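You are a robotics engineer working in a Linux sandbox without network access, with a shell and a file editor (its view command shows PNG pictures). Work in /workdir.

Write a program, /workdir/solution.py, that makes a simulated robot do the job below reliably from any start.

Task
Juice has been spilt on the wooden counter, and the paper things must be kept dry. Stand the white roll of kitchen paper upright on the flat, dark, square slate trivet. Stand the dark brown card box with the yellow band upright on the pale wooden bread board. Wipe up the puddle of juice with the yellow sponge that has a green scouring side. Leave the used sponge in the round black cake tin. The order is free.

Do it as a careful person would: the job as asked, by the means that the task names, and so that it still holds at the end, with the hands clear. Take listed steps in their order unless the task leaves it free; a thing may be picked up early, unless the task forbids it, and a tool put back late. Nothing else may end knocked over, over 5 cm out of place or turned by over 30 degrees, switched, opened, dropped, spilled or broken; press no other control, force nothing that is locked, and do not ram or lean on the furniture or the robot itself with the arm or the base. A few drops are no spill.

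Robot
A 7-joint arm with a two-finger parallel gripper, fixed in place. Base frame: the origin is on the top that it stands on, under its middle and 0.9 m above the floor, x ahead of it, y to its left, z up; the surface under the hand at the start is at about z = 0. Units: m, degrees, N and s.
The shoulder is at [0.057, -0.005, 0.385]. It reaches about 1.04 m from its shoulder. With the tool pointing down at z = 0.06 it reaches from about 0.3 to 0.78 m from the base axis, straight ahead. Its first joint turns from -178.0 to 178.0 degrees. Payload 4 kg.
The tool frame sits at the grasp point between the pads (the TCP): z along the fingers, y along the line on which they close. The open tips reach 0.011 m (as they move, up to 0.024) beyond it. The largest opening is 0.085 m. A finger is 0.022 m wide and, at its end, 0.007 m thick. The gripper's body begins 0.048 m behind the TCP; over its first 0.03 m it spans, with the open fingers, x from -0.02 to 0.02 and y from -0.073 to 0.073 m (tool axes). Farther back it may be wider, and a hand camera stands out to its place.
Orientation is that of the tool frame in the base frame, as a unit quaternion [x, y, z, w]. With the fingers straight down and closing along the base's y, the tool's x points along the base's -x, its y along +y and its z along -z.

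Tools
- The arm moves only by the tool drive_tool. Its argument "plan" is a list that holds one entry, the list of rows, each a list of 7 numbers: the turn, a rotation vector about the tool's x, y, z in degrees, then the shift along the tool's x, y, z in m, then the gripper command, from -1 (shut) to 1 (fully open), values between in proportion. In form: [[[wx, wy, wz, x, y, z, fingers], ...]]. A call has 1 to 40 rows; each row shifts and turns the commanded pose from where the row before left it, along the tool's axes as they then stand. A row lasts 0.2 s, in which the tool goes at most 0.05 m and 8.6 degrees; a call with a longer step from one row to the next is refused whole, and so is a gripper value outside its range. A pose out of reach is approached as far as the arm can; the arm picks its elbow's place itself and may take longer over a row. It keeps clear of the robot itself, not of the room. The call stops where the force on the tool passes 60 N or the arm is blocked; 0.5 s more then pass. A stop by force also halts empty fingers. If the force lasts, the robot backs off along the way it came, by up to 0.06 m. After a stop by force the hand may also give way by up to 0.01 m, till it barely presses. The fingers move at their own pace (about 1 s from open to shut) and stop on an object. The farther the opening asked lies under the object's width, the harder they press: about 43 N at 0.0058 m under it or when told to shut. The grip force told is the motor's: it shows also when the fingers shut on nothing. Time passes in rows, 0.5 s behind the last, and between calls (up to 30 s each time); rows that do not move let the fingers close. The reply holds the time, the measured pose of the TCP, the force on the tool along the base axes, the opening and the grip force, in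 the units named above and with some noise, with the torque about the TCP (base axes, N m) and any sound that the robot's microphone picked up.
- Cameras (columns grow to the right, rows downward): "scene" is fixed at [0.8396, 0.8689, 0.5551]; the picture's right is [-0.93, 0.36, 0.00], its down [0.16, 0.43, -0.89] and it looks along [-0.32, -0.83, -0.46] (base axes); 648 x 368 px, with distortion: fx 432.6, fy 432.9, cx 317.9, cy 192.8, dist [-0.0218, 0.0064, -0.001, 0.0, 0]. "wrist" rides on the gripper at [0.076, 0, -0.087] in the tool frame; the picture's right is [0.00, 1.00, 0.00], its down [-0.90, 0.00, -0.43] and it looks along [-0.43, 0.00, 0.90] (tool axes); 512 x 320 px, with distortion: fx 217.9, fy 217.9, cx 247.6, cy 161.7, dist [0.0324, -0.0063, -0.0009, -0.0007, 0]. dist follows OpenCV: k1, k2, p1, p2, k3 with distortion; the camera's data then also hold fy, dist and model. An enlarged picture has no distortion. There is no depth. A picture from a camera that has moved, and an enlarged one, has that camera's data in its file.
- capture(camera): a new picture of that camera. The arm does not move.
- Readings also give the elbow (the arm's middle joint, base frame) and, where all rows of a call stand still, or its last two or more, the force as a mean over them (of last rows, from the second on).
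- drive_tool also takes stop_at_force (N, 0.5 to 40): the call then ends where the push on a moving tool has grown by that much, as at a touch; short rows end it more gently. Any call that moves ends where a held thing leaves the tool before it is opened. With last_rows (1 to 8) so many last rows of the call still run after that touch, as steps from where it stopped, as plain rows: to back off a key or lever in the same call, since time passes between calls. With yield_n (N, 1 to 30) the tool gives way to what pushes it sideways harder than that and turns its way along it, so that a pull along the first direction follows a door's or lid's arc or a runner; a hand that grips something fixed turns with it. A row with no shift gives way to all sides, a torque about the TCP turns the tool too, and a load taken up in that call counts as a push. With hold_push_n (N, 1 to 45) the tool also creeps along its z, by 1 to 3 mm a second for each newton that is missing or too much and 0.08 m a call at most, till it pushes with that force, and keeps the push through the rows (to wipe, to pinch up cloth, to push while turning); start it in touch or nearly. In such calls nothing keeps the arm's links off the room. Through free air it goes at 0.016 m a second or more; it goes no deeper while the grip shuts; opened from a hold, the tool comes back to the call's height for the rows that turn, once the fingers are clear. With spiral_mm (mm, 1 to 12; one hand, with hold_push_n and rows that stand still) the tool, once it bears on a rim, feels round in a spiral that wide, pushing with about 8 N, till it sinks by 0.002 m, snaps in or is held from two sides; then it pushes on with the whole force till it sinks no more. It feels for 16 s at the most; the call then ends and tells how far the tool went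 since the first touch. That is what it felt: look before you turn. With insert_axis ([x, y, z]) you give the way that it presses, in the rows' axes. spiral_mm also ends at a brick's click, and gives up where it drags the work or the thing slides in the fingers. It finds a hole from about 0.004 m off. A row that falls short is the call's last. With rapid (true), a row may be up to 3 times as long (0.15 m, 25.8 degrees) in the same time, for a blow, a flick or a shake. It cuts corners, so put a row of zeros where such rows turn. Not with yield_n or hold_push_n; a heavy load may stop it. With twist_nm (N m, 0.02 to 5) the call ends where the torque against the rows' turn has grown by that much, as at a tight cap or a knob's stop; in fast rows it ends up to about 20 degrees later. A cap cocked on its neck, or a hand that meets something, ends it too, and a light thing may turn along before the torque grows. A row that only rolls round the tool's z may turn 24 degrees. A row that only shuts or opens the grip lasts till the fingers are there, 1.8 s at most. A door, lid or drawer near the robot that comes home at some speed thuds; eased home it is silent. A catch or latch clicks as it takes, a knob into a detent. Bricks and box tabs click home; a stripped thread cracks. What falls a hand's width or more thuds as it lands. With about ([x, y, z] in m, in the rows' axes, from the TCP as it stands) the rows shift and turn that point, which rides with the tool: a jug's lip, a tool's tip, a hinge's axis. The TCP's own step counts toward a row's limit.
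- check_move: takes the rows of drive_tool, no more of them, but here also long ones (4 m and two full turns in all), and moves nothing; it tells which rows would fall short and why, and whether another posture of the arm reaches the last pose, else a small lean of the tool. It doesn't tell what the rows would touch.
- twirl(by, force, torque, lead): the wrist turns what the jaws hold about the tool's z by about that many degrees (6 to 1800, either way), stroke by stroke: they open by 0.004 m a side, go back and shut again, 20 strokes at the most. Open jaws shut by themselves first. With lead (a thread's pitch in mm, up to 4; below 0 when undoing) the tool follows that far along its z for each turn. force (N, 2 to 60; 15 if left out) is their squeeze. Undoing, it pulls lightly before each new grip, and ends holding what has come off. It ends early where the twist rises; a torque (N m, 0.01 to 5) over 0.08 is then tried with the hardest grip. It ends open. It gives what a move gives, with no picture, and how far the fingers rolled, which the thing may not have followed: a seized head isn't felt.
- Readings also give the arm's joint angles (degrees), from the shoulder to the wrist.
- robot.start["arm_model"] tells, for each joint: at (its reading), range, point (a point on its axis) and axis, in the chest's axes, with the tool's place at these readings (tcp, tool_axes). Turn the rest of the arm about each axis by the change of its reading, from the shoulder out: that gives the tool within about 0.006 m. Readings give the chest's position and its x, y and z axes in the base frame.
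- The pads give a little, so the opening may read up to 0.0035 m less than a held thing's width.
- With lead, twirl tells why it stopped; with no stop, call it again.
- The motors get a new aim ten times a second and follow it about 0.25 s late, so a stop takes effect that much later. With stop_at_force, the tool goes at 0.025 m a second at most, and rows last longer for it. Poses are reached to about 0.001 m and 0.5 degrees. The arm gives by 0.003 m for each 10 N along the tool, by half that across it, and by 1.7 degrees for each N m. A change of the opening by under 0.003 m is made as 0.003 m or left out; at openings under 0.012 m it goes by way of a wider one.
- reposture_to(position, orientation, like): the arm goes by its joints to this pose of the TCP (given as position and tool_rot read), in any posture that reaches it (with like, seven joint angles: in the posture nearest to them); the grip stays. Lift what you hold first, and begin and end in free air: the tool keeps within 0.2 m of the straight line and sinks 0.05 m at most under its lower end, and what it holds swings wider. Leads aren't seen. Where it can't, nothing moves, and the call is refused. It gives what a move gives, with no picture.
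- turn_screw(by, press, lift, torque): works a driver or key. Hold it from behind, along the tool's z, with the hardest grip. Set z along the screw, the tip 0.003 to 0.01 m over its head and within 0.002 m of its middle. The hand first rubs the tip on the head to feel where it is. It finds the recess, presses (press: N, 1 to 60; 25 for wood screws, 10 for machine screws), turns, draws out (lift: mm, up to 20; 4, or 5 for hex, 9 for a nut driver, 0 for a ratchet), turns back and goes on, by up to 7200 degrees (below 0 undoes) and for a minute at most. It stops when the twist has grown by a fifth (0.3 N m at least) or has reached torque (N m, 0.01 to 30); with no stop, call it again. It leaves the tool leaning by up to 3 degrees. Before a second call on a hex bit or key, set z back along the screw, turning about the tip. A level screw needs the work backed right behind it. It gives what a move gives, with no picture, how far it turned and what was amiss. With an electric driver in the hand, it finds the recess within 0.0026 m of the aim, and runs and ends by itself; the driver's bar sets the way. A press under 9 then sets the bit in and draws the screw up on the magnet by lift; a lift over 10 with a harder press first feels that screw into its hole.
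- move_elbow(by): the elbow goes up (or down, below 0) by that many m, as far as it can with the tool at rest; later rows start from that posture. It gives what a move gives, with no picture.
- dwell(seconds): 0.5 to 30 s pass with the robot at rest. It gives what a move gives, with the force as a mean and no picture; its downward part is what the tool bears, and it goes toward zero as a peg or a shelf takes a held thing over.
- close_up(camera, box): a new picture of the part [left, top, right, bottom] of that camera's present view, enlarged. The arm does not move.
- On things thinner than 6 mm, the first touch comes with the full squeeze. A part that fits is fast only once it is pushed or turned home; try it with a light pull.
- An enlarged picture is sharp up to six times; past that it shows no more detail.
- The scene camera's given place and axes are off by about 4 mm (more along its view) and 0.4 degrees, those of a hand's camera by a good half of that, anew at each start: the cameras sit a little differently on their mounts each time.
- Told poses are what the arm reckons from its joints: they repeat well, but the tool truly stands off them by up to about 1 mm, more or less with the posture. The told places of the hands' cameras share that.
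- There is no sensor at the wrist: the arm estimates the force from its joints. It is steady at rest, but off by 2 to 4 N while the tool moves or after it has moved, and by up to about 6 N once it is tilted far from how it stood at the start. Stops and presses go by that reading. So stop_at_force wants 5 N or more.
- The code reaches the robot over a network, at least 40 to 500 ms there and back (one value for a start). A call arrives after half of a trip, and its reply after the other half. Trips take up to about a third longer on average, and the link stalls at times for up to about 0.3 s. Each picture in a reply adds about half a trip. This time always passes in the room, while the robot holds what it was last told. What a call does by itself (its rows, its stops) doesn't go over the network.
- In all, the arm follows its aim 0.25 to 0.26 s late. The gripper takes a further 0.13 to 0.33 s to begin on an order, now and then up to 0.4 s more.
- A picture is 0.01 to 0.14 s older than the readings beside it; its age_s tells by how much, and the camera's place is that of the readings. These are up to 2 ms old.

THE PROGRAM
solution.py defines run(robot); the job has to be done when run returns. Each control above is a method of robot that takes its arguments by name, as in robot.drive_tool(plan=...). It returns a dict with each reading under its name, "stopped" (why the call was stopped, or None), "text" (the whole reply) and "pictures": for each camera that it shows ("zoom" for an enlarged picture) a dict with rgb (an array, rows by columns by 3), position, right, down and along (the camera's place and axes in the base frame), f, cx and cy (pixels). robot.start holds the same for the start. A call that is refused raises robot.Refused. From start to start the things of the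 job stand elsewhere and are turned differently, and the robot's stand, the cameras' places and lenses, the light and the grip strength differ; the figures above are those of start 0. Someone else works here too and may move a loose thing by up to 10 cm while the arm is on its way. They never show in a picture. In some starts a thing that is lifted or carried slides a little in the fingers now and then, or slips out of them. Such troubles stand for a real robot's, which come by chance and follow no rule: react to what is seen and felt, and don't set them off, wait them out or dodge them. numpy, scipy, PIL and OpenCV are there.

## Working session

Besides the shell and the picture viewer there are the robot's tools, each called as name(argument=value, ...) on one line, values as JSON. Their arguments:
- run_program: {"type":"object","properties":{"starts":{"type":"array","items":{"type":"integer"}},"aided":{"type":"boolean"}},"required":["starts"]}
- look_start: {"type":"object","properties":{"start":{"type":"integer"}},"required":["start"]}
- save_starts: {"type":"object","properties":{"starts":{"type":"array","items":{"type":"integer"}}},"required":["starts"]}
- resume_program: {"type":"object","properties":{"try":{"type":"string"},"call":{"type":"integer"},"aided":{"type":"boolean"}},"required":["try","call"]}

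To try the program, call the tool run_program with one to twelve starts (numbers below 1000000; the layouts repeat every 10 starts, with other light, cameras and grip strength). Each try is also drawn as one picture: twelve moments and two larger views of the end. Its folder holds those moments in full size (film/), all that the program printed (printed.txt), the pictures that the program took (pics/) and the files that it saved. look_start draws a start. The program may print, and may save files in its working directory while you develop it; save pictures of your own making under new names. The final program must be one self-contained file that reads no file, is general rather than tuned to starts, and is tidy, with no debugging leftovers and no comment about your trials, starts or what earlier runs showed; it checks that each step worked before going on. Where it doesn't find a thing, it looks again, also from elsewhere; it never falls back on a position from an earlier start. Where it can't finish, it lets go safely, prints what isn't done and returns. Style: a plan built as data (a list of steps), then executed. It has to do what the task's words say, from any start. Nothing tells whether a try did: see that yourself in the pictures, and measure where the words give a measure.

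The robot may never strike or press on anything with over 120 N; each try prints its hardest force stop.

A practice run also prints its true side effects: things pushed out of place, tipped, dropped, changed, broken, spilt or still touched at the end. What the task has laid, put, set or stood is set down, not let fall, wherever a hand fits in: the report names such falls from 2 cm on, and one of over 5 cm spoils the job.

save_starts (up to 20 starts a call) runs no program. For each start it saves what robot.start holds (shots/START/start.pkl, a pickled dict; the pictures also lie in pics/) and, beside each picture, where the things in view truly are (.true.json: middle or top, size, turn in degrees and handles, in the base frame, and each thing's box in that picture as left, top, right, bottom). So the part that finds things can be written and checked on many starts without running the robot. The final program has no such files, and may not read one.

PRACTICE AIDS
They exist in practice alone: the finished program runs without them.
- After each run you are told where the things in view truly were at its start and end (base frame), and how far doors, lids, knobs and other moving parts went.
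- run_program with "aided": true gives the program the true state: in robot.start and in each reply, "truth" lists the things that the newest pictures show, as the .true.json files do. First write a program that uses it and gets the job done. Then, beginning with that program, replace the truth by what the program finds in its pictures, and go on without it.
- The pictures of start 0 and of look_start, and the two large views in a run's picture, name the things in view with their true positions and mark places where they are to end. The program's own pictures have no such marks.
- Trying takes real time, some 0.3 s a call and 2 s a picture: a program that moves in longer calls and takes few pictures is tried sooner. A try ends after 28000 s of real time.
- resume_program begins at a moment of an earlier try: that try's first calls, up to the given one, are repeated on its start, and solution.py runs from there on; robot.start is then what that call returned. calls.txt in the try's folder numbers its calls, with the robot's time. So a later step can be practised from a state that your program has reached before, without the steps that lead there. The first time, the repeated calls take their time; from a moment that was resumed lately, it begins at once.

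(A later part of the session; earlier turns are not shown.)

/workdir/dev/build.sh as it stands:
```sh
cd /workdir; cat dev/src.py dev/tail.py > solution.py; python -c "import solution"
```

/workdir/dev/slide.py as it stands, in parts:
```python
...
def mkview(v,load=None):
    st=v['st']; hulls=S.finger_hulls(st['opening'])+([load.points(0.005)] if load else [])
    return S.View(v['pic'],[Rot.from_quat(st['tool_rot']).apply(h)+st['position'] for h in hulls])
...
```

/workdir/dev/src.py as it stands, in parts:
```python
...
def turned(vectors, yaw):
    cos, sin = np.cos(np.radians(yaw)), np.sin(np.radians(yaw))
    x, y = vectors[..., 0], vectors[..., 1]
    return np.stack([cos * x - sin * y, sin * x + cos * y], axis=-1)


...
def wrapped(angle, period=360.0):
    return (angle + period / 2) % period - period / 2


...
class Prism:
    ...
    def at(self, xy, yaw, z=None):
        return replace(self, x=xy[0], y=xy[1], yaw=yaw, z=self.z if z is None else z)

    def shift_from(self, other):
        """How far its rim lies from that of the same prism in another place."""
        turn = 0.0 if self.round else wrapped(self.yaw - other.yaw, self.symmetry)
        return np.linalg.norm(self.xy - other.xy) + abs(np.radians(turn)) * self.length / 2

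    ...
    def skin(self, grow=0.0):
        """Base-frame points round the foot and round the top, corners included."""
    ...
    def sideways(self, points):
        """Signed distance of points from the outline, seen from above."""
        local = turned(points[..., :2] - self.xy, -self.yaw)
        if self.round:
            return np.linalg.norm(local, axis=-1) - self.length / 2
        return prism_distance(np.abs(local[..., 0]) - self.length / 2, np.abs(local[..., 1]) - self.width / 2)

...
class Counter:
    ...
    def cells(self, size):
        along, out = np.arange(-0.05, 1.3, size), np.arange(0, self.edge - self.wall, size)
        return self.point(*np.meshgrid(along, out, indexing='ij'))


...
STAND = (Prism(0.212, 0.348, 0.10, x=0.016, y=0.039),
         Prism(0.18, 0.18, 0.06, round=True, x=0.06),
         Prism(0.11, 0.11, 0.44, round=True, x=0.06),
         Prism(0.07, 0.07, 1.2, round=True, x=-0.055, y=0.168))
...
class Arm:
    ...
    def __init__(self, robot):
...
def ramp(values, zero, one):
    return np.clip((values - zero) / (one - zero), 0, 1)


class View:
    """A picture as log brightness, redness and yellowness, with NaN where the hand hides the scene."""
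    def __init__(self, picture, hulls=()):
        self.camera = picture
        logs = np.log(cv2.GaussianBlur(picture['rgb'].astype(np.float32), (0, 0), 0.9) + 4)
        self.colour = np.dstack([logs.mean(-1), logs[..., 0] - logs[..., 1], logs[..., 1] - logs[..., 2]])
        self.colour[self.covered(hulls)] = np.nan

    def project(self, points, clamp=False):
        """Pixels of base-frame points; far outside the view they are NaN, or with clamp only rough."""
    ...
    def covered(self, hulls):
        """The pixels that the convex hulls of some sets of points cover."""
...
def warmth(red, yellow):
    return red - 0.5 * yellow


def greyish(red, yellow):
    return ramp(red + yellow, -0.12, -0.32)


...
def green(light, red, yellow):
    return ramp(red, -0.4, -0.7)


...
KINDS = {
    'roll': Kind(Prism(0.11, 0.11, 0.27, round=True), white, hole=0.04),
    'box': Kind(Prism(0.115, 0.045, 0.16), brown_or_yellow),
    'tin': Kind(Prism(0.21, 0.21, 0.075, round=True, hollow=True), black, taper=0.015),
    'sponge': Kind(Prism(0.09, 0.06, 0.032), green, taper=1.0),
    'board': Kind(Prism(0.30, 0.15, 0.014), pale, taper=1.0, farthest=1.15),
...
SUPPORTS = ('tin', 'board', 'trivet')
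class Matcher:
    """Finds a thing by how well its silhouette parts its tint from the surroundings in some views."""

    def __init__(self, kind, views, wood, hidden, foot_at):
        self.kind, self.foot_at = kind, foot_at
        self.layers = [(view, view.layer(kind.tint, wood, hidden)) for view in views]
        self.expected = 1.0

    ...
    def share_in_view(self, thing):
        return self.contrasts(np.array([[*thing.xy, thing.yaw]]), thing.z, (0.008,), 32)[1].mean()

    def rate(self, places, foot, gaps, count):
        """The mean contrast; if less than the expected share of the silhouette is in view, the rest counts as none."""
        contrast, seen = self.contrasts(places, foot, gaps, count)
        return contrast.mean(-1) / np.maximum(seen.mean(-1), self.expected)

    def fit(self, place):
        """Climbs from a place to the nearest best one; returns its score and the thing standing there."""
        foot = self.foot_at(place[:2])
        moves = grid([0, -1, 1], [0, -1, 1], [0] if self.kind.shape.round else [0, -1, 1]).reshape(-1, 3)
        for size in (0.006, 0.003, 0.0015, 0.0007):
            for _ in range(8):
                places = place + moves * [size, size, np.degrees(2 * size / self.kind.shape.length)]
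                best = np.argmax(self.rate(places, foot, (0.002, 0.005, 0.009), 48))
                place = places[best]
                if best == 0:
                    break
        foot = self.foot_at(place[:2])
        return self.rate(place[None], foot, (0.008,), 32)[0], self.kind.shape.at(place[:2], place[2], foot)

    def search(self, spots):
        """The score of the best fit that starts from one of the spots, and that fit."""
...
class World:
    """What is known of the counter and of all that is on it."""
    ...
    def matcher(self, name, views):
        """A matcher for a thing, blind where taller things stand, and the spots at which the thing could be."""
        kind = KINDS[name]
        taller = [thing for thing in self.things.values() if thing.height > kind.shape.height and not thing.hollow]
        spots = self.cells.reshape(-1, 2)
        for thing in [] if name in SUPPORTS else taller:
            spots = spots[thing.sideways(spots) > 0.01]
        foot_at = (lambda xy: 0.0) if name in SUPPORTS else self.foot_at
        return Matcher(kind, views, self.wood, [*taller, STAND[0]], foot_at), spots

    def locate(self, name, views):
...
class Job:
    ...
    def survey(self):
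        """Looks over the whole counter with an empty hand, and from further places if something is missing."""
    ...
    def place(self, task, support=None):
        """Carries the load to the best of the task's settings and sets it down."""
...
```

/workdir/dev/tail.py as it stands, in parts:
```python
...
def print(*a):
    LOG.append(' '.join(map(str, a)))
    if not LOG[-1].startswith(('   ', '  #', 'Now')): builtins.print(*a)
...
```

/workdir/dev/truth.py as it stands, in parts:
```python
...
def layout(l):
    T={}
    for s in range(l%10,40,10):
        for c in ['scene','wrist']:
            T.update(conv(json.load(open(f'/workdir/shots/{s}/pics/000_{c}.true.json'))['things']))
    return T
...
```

```bash
cd /workdir && cat > dev/late.py <<'E'
"""later surveys: groups of views with the believed (logged) places"""
import sys,pickle,re; sys.path.insert(0,'dev')
import numpy as np, cv2, src as S, truth as TR
from slide import mkview, pose_of
S.debug=lambda *a:None
def surveys(d):
    V=pickle.load(open(d+'/survey.pkl','rb'))['views']; pic=0; out={}
    for l in open(d+'/log.txt'):
        m=re.search(r'picture (\d+)',l)
        if m: pic=int(m.group(1))
        m=re.match(r'\s+locate (\w+) ([\d.-]+) \(([\d.]+)\) \[(.*)\]',l)
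        if m:
            e=out.setdefault(pic,{}); c=(float(m.group(2)),np.array(m.group(4).split(),float))
            if m.group(1) not in e or e[m.group(1)][0]<0.5: e[m.group(1)]=c
    res=[]; prev=0
    for p,e in sorted(out.items()):
        idx=[]; i=p
        while i>prev and not V[i]['load'] and V[i]['st']['position'][2]>0.385 and len(idx)<5: idx.append(i); i-=1
        prev=p
        if len(idx)>=3: res.append((p,[V[i] for i in idx[::-1]],{k:S.KINDS[k].shape.at(v[1][:2],v[1][3],v[1][2]) for k,v in e.items()}))
    return V,res
def world(V,things):
    w=S.World([mkview(v) for v in V[1:6]]); w.things=dict(things); return w
if __name__=='__main__':
    name=sys.argv[1]; rows=[]
    for a in sys.argv[2:]:
        d,p=a.split(':'); V,res=surveys(d); print([r[0] for r in res]); p,vs,T=res[int(p)]; w=world(V,T)
        m,_=w.matcher(name,[mkview(v) for v in vs]); a=[];b=[]
        for v,l in m.layers:
            im=np.dstack([np.nan_to_num(l,nan=0)*255]*3).astype(np.uint8); im[np.isnan(l)]=(90,0,0)
            c=cv2.findContours(v.covered([w.things[name].skin()]).astype(np.uint8),0,1)[0]; cv2.drawContours(im,c,-1,(0,0,255),1)
            b.append(cv2.resize(im,(384,240))); a.append(cv2.resize(v.camera['rgb'][:,:,::-1],(384,240)))
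        while len(a)<5: a.append(a[0]*0); b.append(a[-1])
        rows+=[np.hstack(a),np.hstack(b)]
    cv2.imwrite('dev/a.png',np.vstack(rows))
E
python dev/late.py box runs/017_start27:4 runs/017_start21:4
```

```text
[5, 13, 20, 32, 44, 50, 64, 73, 82, 91, 100, 109, 118, 127, 136, 145]
[5, 14, 21, 33, 45, 49, 54, 58, 74, 83, 92, 101, 110, 119]
```

View /workdir/dev/a.png

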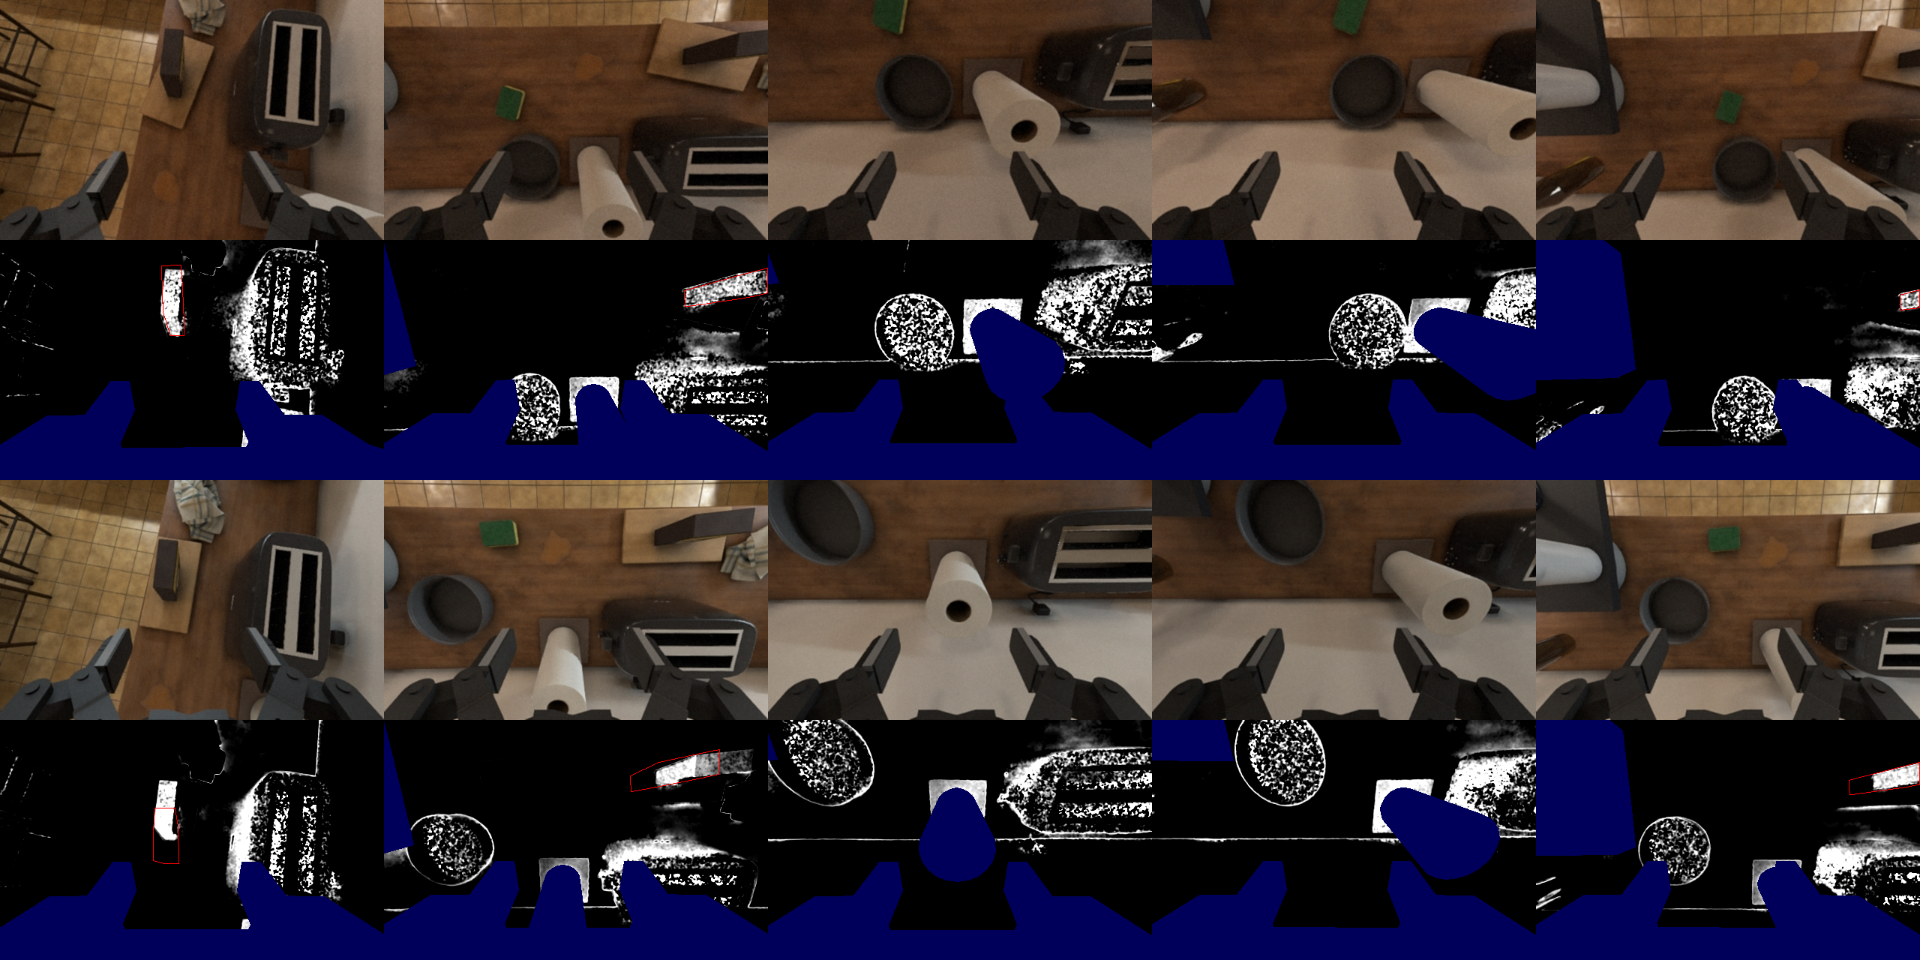

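```bash
cd /workdir && cat > dev/bench2.py <<'E'
"""all surveys: score at the believed place, shift of the fit, best phantom"""
import sys,pickle,glob; sys.path.insert(0,'dev')
import numpy as np, cv2, src as S, late
from slide import mkview
np.set_printoptions(precision=2,suppress=True,linewidth=200)
def data(runs):
    for d in runs:
        V,res=late.surveys(d); bad=('017_start21' in d or '017_start27' in d)
        if not res: continue
        pick=[res[0],res[-1]] if not '017' in d else res[:5]
        good={}
        for p,vs,T in pick:
            if bad and T['box'].z>0.01 and 'box' not in good: good['box']=T['box']
            T.update(good); yield d,p,V,vs,T
def bench(names,runs,phantom=True):
    R={k:[] for k in names}
    for d,p,V,vs,T in data(runs):
        w=late.world(V,T); views=[mkview(v) for v in vs]
        for k in names:
            if k not in T: continue
            t=T[k]; m,spots=w.matcher(k,views); m.expected=max(.6,m.share_in_view(t)); sc,f=m.fit(np.r_[t.xy,t.yaw]); ph=0
            if phantom:
                m.expected=.85; spots=spots[(np.linalg.norm(spots-S.ARM_AXIS,axis=1)<S.KINDS[k].farthest)&(np.linalg.norm(spots-t.xy,axis=1)>.09)]
                ph,o=m.search(spots)
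                if o is not None and np.linalg.norm(o.xy-t.xy)<.05: ph=0
            R[k].append((sc,f.shift_from(t)*1000,ph,'%s:%d'%(d[-11:],p)))
    for k,r in R.items():
        a=np.array([x[:3] for x in r]); print(k,len(r),'score',np.percentile(a[:,0],[0,5,25,50]),'shift',np.percentile(a[:,1],[50,95,100]),'phantom',np.percentile(a[:,2],[50,95,100]),[(x[3],round(x[0],2)) for x in sorted(r)[:4]],max(r,key=lambda x:x[2])[3],flush=True)
RUNS=sorted(glob.glob('runs/01[567]*'))
if __name__=='__main__':
    bench(sys.argv[1].split(','),RUNS)
E
cat > /tmp/v1.py <<'E'
import sys; sys.path.insert(0,'dev')
import numpy as np, cv2, src as S, bench2 as B
def mk(sig):
    def init(self,picture,hulls=()):
        self.camera=picture; rgb=picture['rgb'].astype(np.float32)
        a,b=(np.log(cv2.GaussianBlur(rgb,(0,0),s)+4) for s in (0.9,sig))
        self.colour=np.dstack([a.mean(-1),b[...,0]-b[...,1],b[...,1]-b[...,2]]); self.colour[self.covered(hulls)]=np.nan
    S.View.__init__=init
for sig in map(float,sys.argv[1:]):
    print('sigma',sig); mk(sig); B.bench(['box','tin','board','trivet','roll','sponge'],B.RUNS)
E
(python /tmp/v1.py 0.9 > /tmp/o1.txt &  python /tmp/v1.py 1.4 > /tmp/o2.txt; wait); cat /tmp/o1.txt /tmp/o2.txt
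```

```text
sigma 0.9
box 65 score [0.38 0.61 0.76 0.84] shift [ 0.7   4.23 11.44] phantom [0.45 0.54 0.56] [('017_start21:45', np.float64(0.38)), ('015_start40:5', np.float64(0.5)), ('017_start27:44', np.float64(0.55)), ('016_start53:51', np.float64(0.6))] 017_start27:13
tin 65 score [0.65 0.68 0.78 0.83] shift [0.8  3.85 6.43] phantom [0.2  0.26 0.32] [('017_start27:13', np.float64(0.65)), ('017_start27:5', np.float64(0.67)), ('017_start27:20', np.float64(0.68)), ('017_start27:44', np.float64(0.68))] 016_start56:40
board 65 score [0.8  0.81 0.85 0.91] shift [0.7  2.39 7.69] phantom [0.43 0.53 0.62] [('015_start45:5', np.float64(0.8)), ('015_start43:59', np.float64(0.8)), ('017_start21:45', np.float64(0.8)), ('015_start46:40', np.float64(0.81))] 015_start49:51
trivet 65 score [0.83 0.88 0.95 0.99] shift [0.7 1.4 1.6] phantom [0.34 0.38 0.4 ] [('015_start43:5', np.float64(0.83)), ('016_start53:5', np.float64(0.83)), ('015_start45:5', np.float64(0.85)), ('016_start55:5', np.float64(0.88))] 016_start53:51
roll 65 score [0.73 0.74 0.77 0.82] shift [0.7  0.99 1.06] phantom [0.2  0.26 0.32] [('017_start21:33', np.float64(0.73)), ('017_start20:43', np.float64(0.73)), ('015_start40:40', np.float64(0.74)), ('017_start20:34', np.float64(0.74))] 015_start48:5
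sponge 65 score [0.96 0.98 1.   1.  ] shift [0.7  1.33 1.76] phantom [0.   0.02 0.03] [('015_start48:5', np.float64(0.96)), ('017_start20:13', np.float64(0.97)), ('015_start42:41', np.float64(0.97)), ('016_start55:50', np.float64(0.98))] 016_start58:50
sigma 1.4
box 65 score [0.39 0.61 0.75 0.84] shift [ 0.7   3.68 14.79] phantom [0.46 0.53 0.56] [('017_start21:45', np.float64(0.39)), ('015_start40:5', np.float64(0.51)), ('017_start27:44', np.float64(0.57)), ('016_start53:51', np.float64(0.61))] 017_start27:32
tin 65 score [0.7  0.72 0.8  0.84] shift [0.99 4.07 6.71] phantom [0.2  0.26 0.3 ] [('017_start27:20', np.float64(0.7)), ('017_start27:44', np.float64(0.72)), ('017_start27:5', np.float64(0.72)), ('017_start27:13', np.float64(0.72))] 016_start56:40
board 65 score [0.78 0.81 0.85 0.91] shift [0.7  2.3  5.89] phantom [0.43 0.56 0.6 ] [('015_start45:5', np.float64(0.78)), ('015_start43:59', np.float64(0.79)), ('017_start21:45', np.float64(0.8)), ('015_start46:40', np.float64(0.8))] 015_start42:5
trivet 65 score [0.82 0.86 0.95 0.99] shift [0.7 1.4 3. ] phantom [0.34 0.39 0.4 ] [('015_start43:5', np.float64(0.82)), ('016_start53:5', np.float64(0.82)), ('015_start45:5', np.float64(0.84)), ('017_start27:32', np.float64(0.86))] 016_start53:51
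roll 65 score [0.73 0.74 0.77 0.82] shift [0.7  0.99 1.06] phantom [0.2  0.26 0.32] [('017_start21:33', np.float64(0.73)), ('017_start20:43', np.float64(0.73)), ('015_start40:40', np.float64(0.74)), ('017_start20:34', np.float64(0.74))] 015_start48:5
sponge 65 score [0.96 0.97 0.99 1.  ] shift [0.7  1.35 1.6 ] phantom [0.   0.02 0.08] [('015_start48:5', np.float64(0.96)), ('015_start42:41', np.float64(0.96)), ('017_start20:13', np.float64(0.97)), ('016_start55:50', np.float64(0.97))] 016_start58:50
```

```bash
cd /workdir && cat > /tmp/v2.py <<'E'
import sys; sys.path.insert(0,'dev')
import numpy as np, cv2, src as S, bench2 as B, late
from slide import mkview
rows=[]
for d,p in (('runs/015_start40',5),('runs/017_start27',44),('runs/016_start53',51),('runs/017_start21',74)):
    V,res=late.surveys(d); _,vs,T=[r for r in res if r[0]==p][0]; w=late.world(V,T); tiles=[]
    for v in vs:
        v=mkview(v); px=v.project(T['box'].skin())
        if not np.isfinite(px).all(): continue
        c=px.mean(0).astype(int)
        if not(0<c[0]<512 and 0<c[1]<320): continue
        l,r,y=np.moveaxis(v.colour-w.wood,-1,0)
        f=np.dstack([S.greyish(r,y),S.ramp(l,.3,-.05),S.ramp(S.warmth(r,y),-.12,-.07)])*255; f=np.nan_to_num(f).astype(np.uint8)
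        f[S.ramp(y,.4,.7)>.5]=(255,128,0)
        a=np.clip(v.camera['rgb']*1.8,0,255).astype(np.uint8); cs=cv2.findContours(v.covered([T['box'].skin()]).astype(np.uint8),0,1)[0]
        crop=lambda im: cv2.resize(np.pad(im,((70,70),(70,70),(0,0)))[c[1]:c[1]+140,c[0]:c[0]+140],(280,280))
        cv2.drawContours(f,cs,-1,(0,0,0),1); tiles+= [crop(a),crop(f)]
    rows.append(np.hstack((tiles+[tiles[0]*0]*6)[:6]))
cv2.imwrite('dev/a.png',np.vstack(rows)[:,:,::-1])
E
python /tmp/v2.py
```

```text
(no output)
```

View /workdir/dev/a.png

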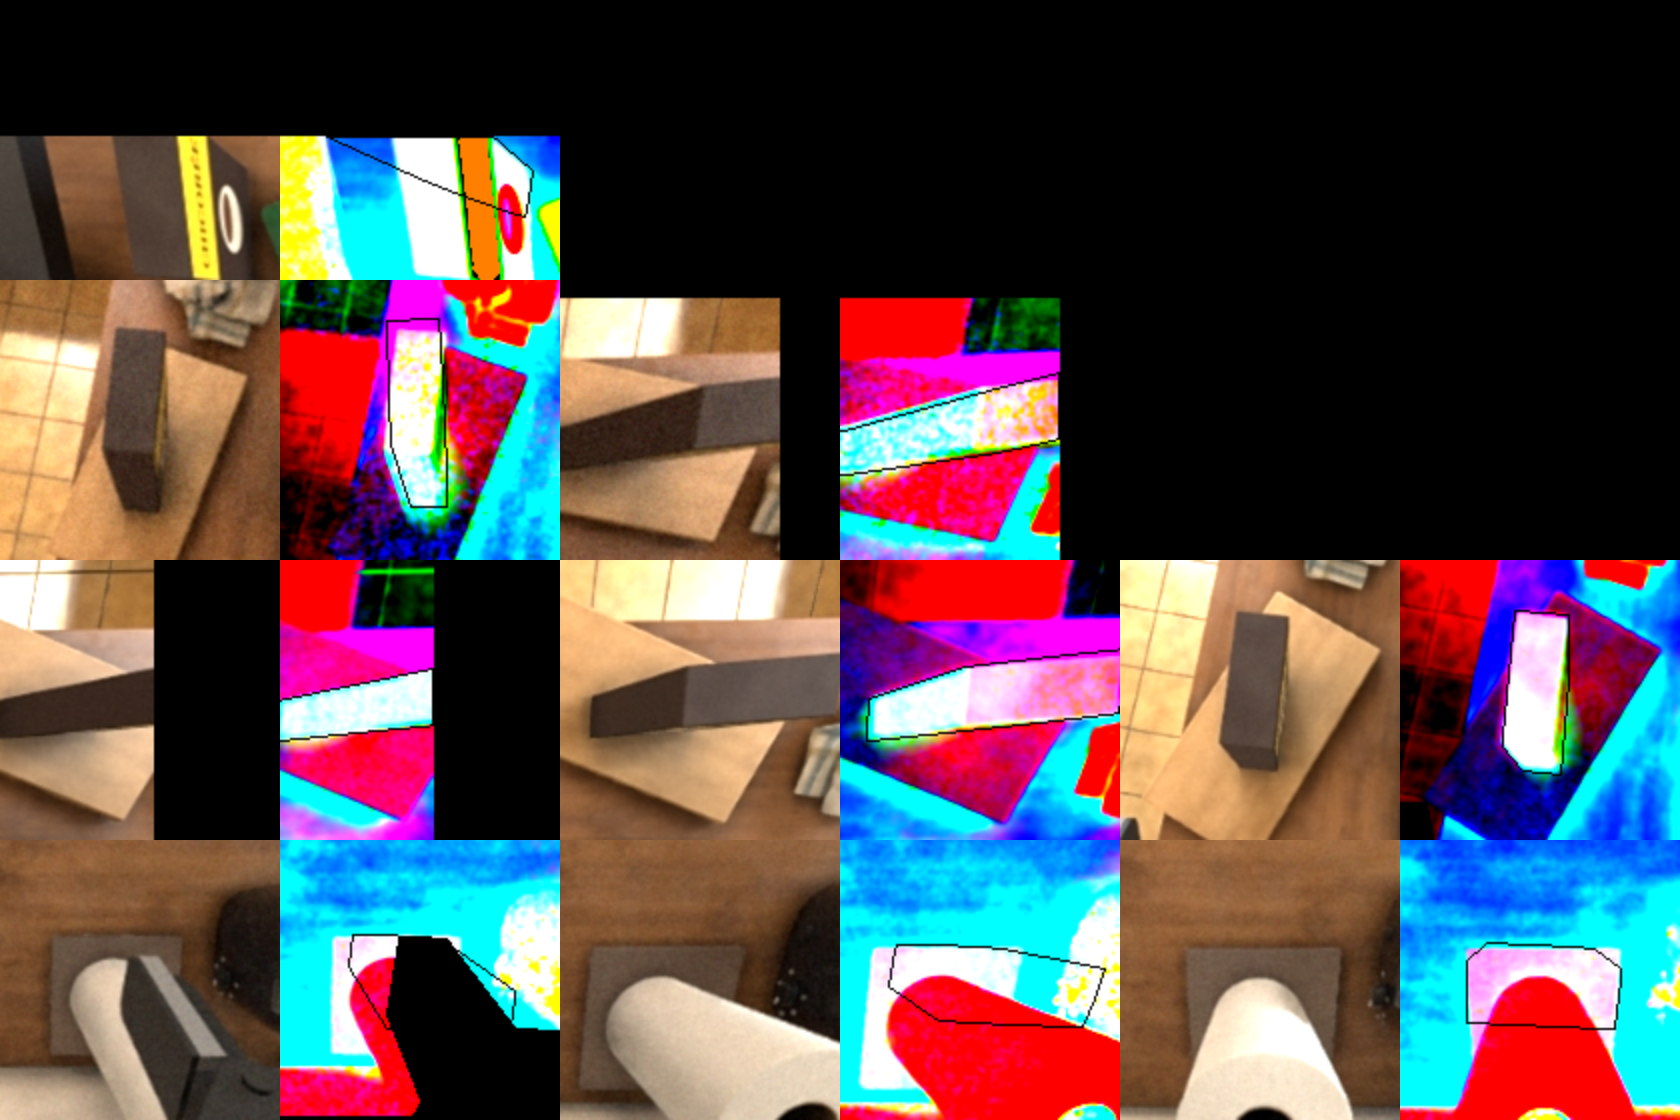

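```bash
cd /workdir && cp dev/src.py dev/src_v3.py && python - <<'E'
s=open('dev/src.py').read()
s=s.replace('''    def __init__(self, kind, views, wood, hidden, foot_at):
        self.kind, self.foot_at = kind, foot_at
''','''    def __init__(self, kind, views, wood, hidden, foot_at, solids=()):
        self.kind, self.foot_at, self.solids = kind, foot_at, solids
''')
s=s.replace('''        foot = self.foot_at(place[:2])
        return self.rate(place[None], foot, (0.008,), 32)[0], self.kind.shape.at(place[:2], place[2], foot)
''','''        thing = self.kind.shape.at(place[:2], place[2], self.foot_at(place[:2]))
        has_room = all(solid.sideways(thing.skin()).min() > -0.008 for solid in self.solids)
        return has_room * self.rate(place[None], thing.z, (0.008,), 32)[0], thing
''')
s=s.replace('''        spots = self.cells.reshape(-1, 2)
        for thing in [] if name in SUPPORTS else taller:
            spots = spots[thing.sideways(spots) > 0.01]
        foot_at = (lambda xy: 0.0) if name in SUPPORTS else self.foot_at
        return Matcher(kind, views, self.wood, [*taller, STAND[0]], foot_at), spots
''','''        foot_at, solids = (lambda xy: 0.0, []) if name in SUPPORTS else (self.foot_at, taller)
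        spots = self.cells.reshape(-1, 2)
        for solid in solids:
            spots = spots[solid.sideways(spots) > kind.shape.width / 2 - 0.005]
        return Matcher(kind, views, self.wood, [*taller, STAND[0]], foot_at, solids), spots
''')
open('dev/src.py','w').write(s)
E
cat > /tmp/v3.py <<'E'
import sys; sys.path.insert(0,'dev')
import numpy as np, cv2, src as S, bench2 as B
from src import ramp,warmth
def mk(g0,g1,l0,l1,w0,w1):
    def t(light,red,yellow):
        return np.maximum(ramp(red+yellow,g0,g1)*ramp(light,l0,l1)*ramp(warmth(red,yellow),w0,w1),ramp(yellow,.4,.7))
    return t
VAR=[(-.12,-.32,.3,-.05,-.12,-.07),(-.12,-.26,.3,-.05,-.12,-.07),(-.12,-.26,.4,.12,-.12,-.07),(-.12,-.26,.4,.12,-.14,-.09),(-.1,-.22,.4,.15,-.13,-.08),(-.12,-.32,.4,.12,-.13,-.08)]
runs=[r for r in B.RUNS if '015_start40' not in r]
for v in VAR[int(sys.argv[1])::2]:
    S.KINDS['box']=S.KINDS['box']._replace(tint=mk(*v),farthest=1.05); print(v); B.bench(['box'],runs)
if sys.argv[1]=='0':
    S.KINDS['sponge']=S.KINDS['sponge']._replace(tint=lambda l,r,y: np.maximum(S.green(l,r,y),ramp(y,.4,.7)),taper=0.0); B.bench(['sponge'],runs)
else:
    S.KINDS['sponge']=S.KINDS['sponge']._replace(tint=lambda l,r,y: np.maximum(S.green(l,r,y),ramp(y,.25,.5)*ramp(r,-.15,-.3)),taper=0.0); B.bench(['sponge'],runs)
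E
(python /tmp/v3.py 0 > /tmp/o1.txt &  python /tmp/v3.py 1 > /tmp/o2.txt; wait); cat /tmp/o1.txt /tmp/o2.txt | sed 's/np.float64//g'
```

```text
(-0.12, -0.32, 0.3, -0.05, -0.12, -0.07)
box 63 score [0.38 0.62 0.76 0.84] shift [ 0.7   4.37 11.44] phantom [0.4  0.51 0.54] [('017_start21:45', (0.38)), ('017_start27:44', (0.55)), ('016_start53:51', (0.6)), ('015_start44:41', (0.62))] 015_start49:51
(-0.12, -0.26, 0.4, 0.12, -0.12, -0.07)
box 63 score [0.46 0.69 0.79 0.86] shift [ 0.7   4.59 13.76] phantom [0.46 0.58 0.61] [('017_start21:45', (0.46)), ('017_start27:44', (0.5)), ('015_start44:41', (0.69)), ('016_start53:51', (0.69))] 017_start22:5
(-0.1, -0.22, 0.4, 0.15, -0.13, -0.08)
box 63 score [0.48 0.71 0.79 0.87] shift [ 0.7   4.48 13.79] phantom [0.47 0.59 0.61] [('017_start21:45', (0.48)), ('017_start27:44', (0.53)), ('015_start47:50', (0.7)), ('015_start44:41', (0.71))] 017_start22:5
sponge 63 score [0.77 0.78 0.82 0.9 ] shift [ 2.66  6.66 10.94] phantom [0.   0.02 0.1 ] [('016_start58:5', (0.77)), ('015_start42:41', (0.78)), ('016_start53:51', (0.78)), ('015_start43:59', (0.78))] 015_start48:5
(-0.12, -0.26, 0.3, -0.05, -0.12, -0.07)
box 63 score [0.41 0.66 0.79 0.85] shift [ 0.7   5.64 17.23] phantom [0.42 0.52 0.57] [('017_start21:45', (0.41)), ('017_start27:44', (0.53)), ('015_start47:50', (0.64)), ('016_start53:51', (0.66))] 015_start49:51
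(-0.12, -0.26, 0.4, 0.12, -0.14, -0.09)
box 63 score [0.46 0.72 0.81 0.88] shift [0.7  4.42 8.93] phantom [0.46 0.58 0.6 ] [('017_start21:45', (0.46)), ('017_start29:14', (0.68)), ('016_start55:50', (0.72)), ('015_start44:41', (0.72))] 017_start22:5
(-0.12, -0.32, 0.4, 0.12, -0.13, -0.08)
box 63 score [0.45 0.69 0.79 0.87] shift [0.7  3.29 8.61] phantom [0.46 0.58 0.6 ] [('017_start21:45', (0.45)), ('017_start29:14', (0.65)), ('016_start55:50', (0.68)), ('015_start44:41', (0.69))] 017_start22:5
sponge 63 score [0.78 0.79 0.85 0.9 ] shift [ 2.66  6.7  10.94] phantom [0.   0.02 0.1 ] [('016_start58:5', (0.78)), ('016_start55:5', (0.79)), ('015_start45:5', (0.79)), ('016_start50:5', (0.79))] 015_start48:5
```

```bash
cd /workdir && cat > /tmp/v4.py <<'E'
import sys; sys.path.insert(0,'dev')
import numpy as np, cv2, src as S, bench2 as B, late, truth as TR
from slide import mkview
from src import ramp
G=S.KINDS['sponge']
VAR={'green':G,'y.4':G._replace(tint=lambda l,r,y: np.maximum(S.green(l,r,y),ramp(y,.4,.7)),taper=0.0),
     'y.2':G._replace(tint=lambda l,r,y: np.maximum(S.green(l,r,y),ramp(y,.1,.4)*ramp(r,-.12,-.25)),taper=0.0),
     'lin':G._replace(tint=lambda l,r,y: ramp(.5*y-r,.3,.55),taper=0.0),
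     'lin2':G._replace(tint=lambda l,r,y: ramp(.5*y-r,.2,.45),taper=0.0),
     'lin3':G._replace(tint=lambda l,r,y: ramp(.5*y-r,.3,.55),taper=0.003)}
E={k:[] for k in VAR}; F={k:[] for k in VAR}
for d in B.RUNS:
    V,res=late.surveys(d)
    if not res: continue
    T=res[0][2]; w=late.world(V,T); t=T['sponge']; tt=TR.layout(int(d.split('start')[1]))['sponge']; t=t.at(tt[:2],tt[2])
    first=[i for i,v in enumerate(V) if v['load'] and v['load'][0]=='sponge']
    if not first: continue
    v=mkview(V[first[0]-1]); w.things={'sponge':t}
    for k,kind in VAR.items():
        S.KINDS['sponge']=kind
        for R,views in ((E,[v]),(F,[mkview(x) for x in res[0][1]])):
            m,_=w.matcher('sponge',views); m.expected=m.share_in_view(t); sc,f=m.fit(np.r_[t.xy,t.yaw]); R[k].append([sc,*(S.turned(f.xy-t.xy,-t.yaw)*1000),S.wrapped(f.yaw-t.yaw,180)])
for R in (E,F):
  for k,e in R.items():
    e=np.abs(np.array(e)); print(k,'score min %.2f'%e[:,0].min(),'median',np.median(e[:,1:],0),'max',e[:,1:].max(0))
E
python /tmp/v4.py
```

```text
green score min 1.00 median [2.05 1.4  0.  ] max [6.68 5.41 1.91]
y.4 score min 0.87 median [1.41 1.45 0.  ] max [5.64 5.23 1.02]
y.2 score min 0.87 median [1.4  1.34 0.  ] max [5.64 5.23 1.02]
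lin score min 0.97 median [1.31 1.55 0.  ] max [5.31 5.21 1.02]
lin2 score min 0.97 median [1.68 1.36 0.  ] max [5.1  3.99 1.02]
lin3 score min 0.97 median [1.16 1.55 0.  ] max [4.29 4.73 1.02]
green score min 0.93 median [1.  2.5 0. ] max [4.35 5.3  1.02]
y.4 score min 0.71 median [2.41 2.34 0.  ] max [8.67 7.54 1.91]
y.2 score min 0.72 median [2.17 2.28 0.  ] max [5.03 6.56 2.8 ]
lin score min 0.82 median [2.02 2.42 0.89] max [5.58 7.54 1.02]
lin2 score min 0.89 median [2.2  2.57 0.89] max [6.   7.57 1.91]
lin3 score min 0.87 median [1.54 2.23 0.89] max [4.54 7.05 2.8 ]
```

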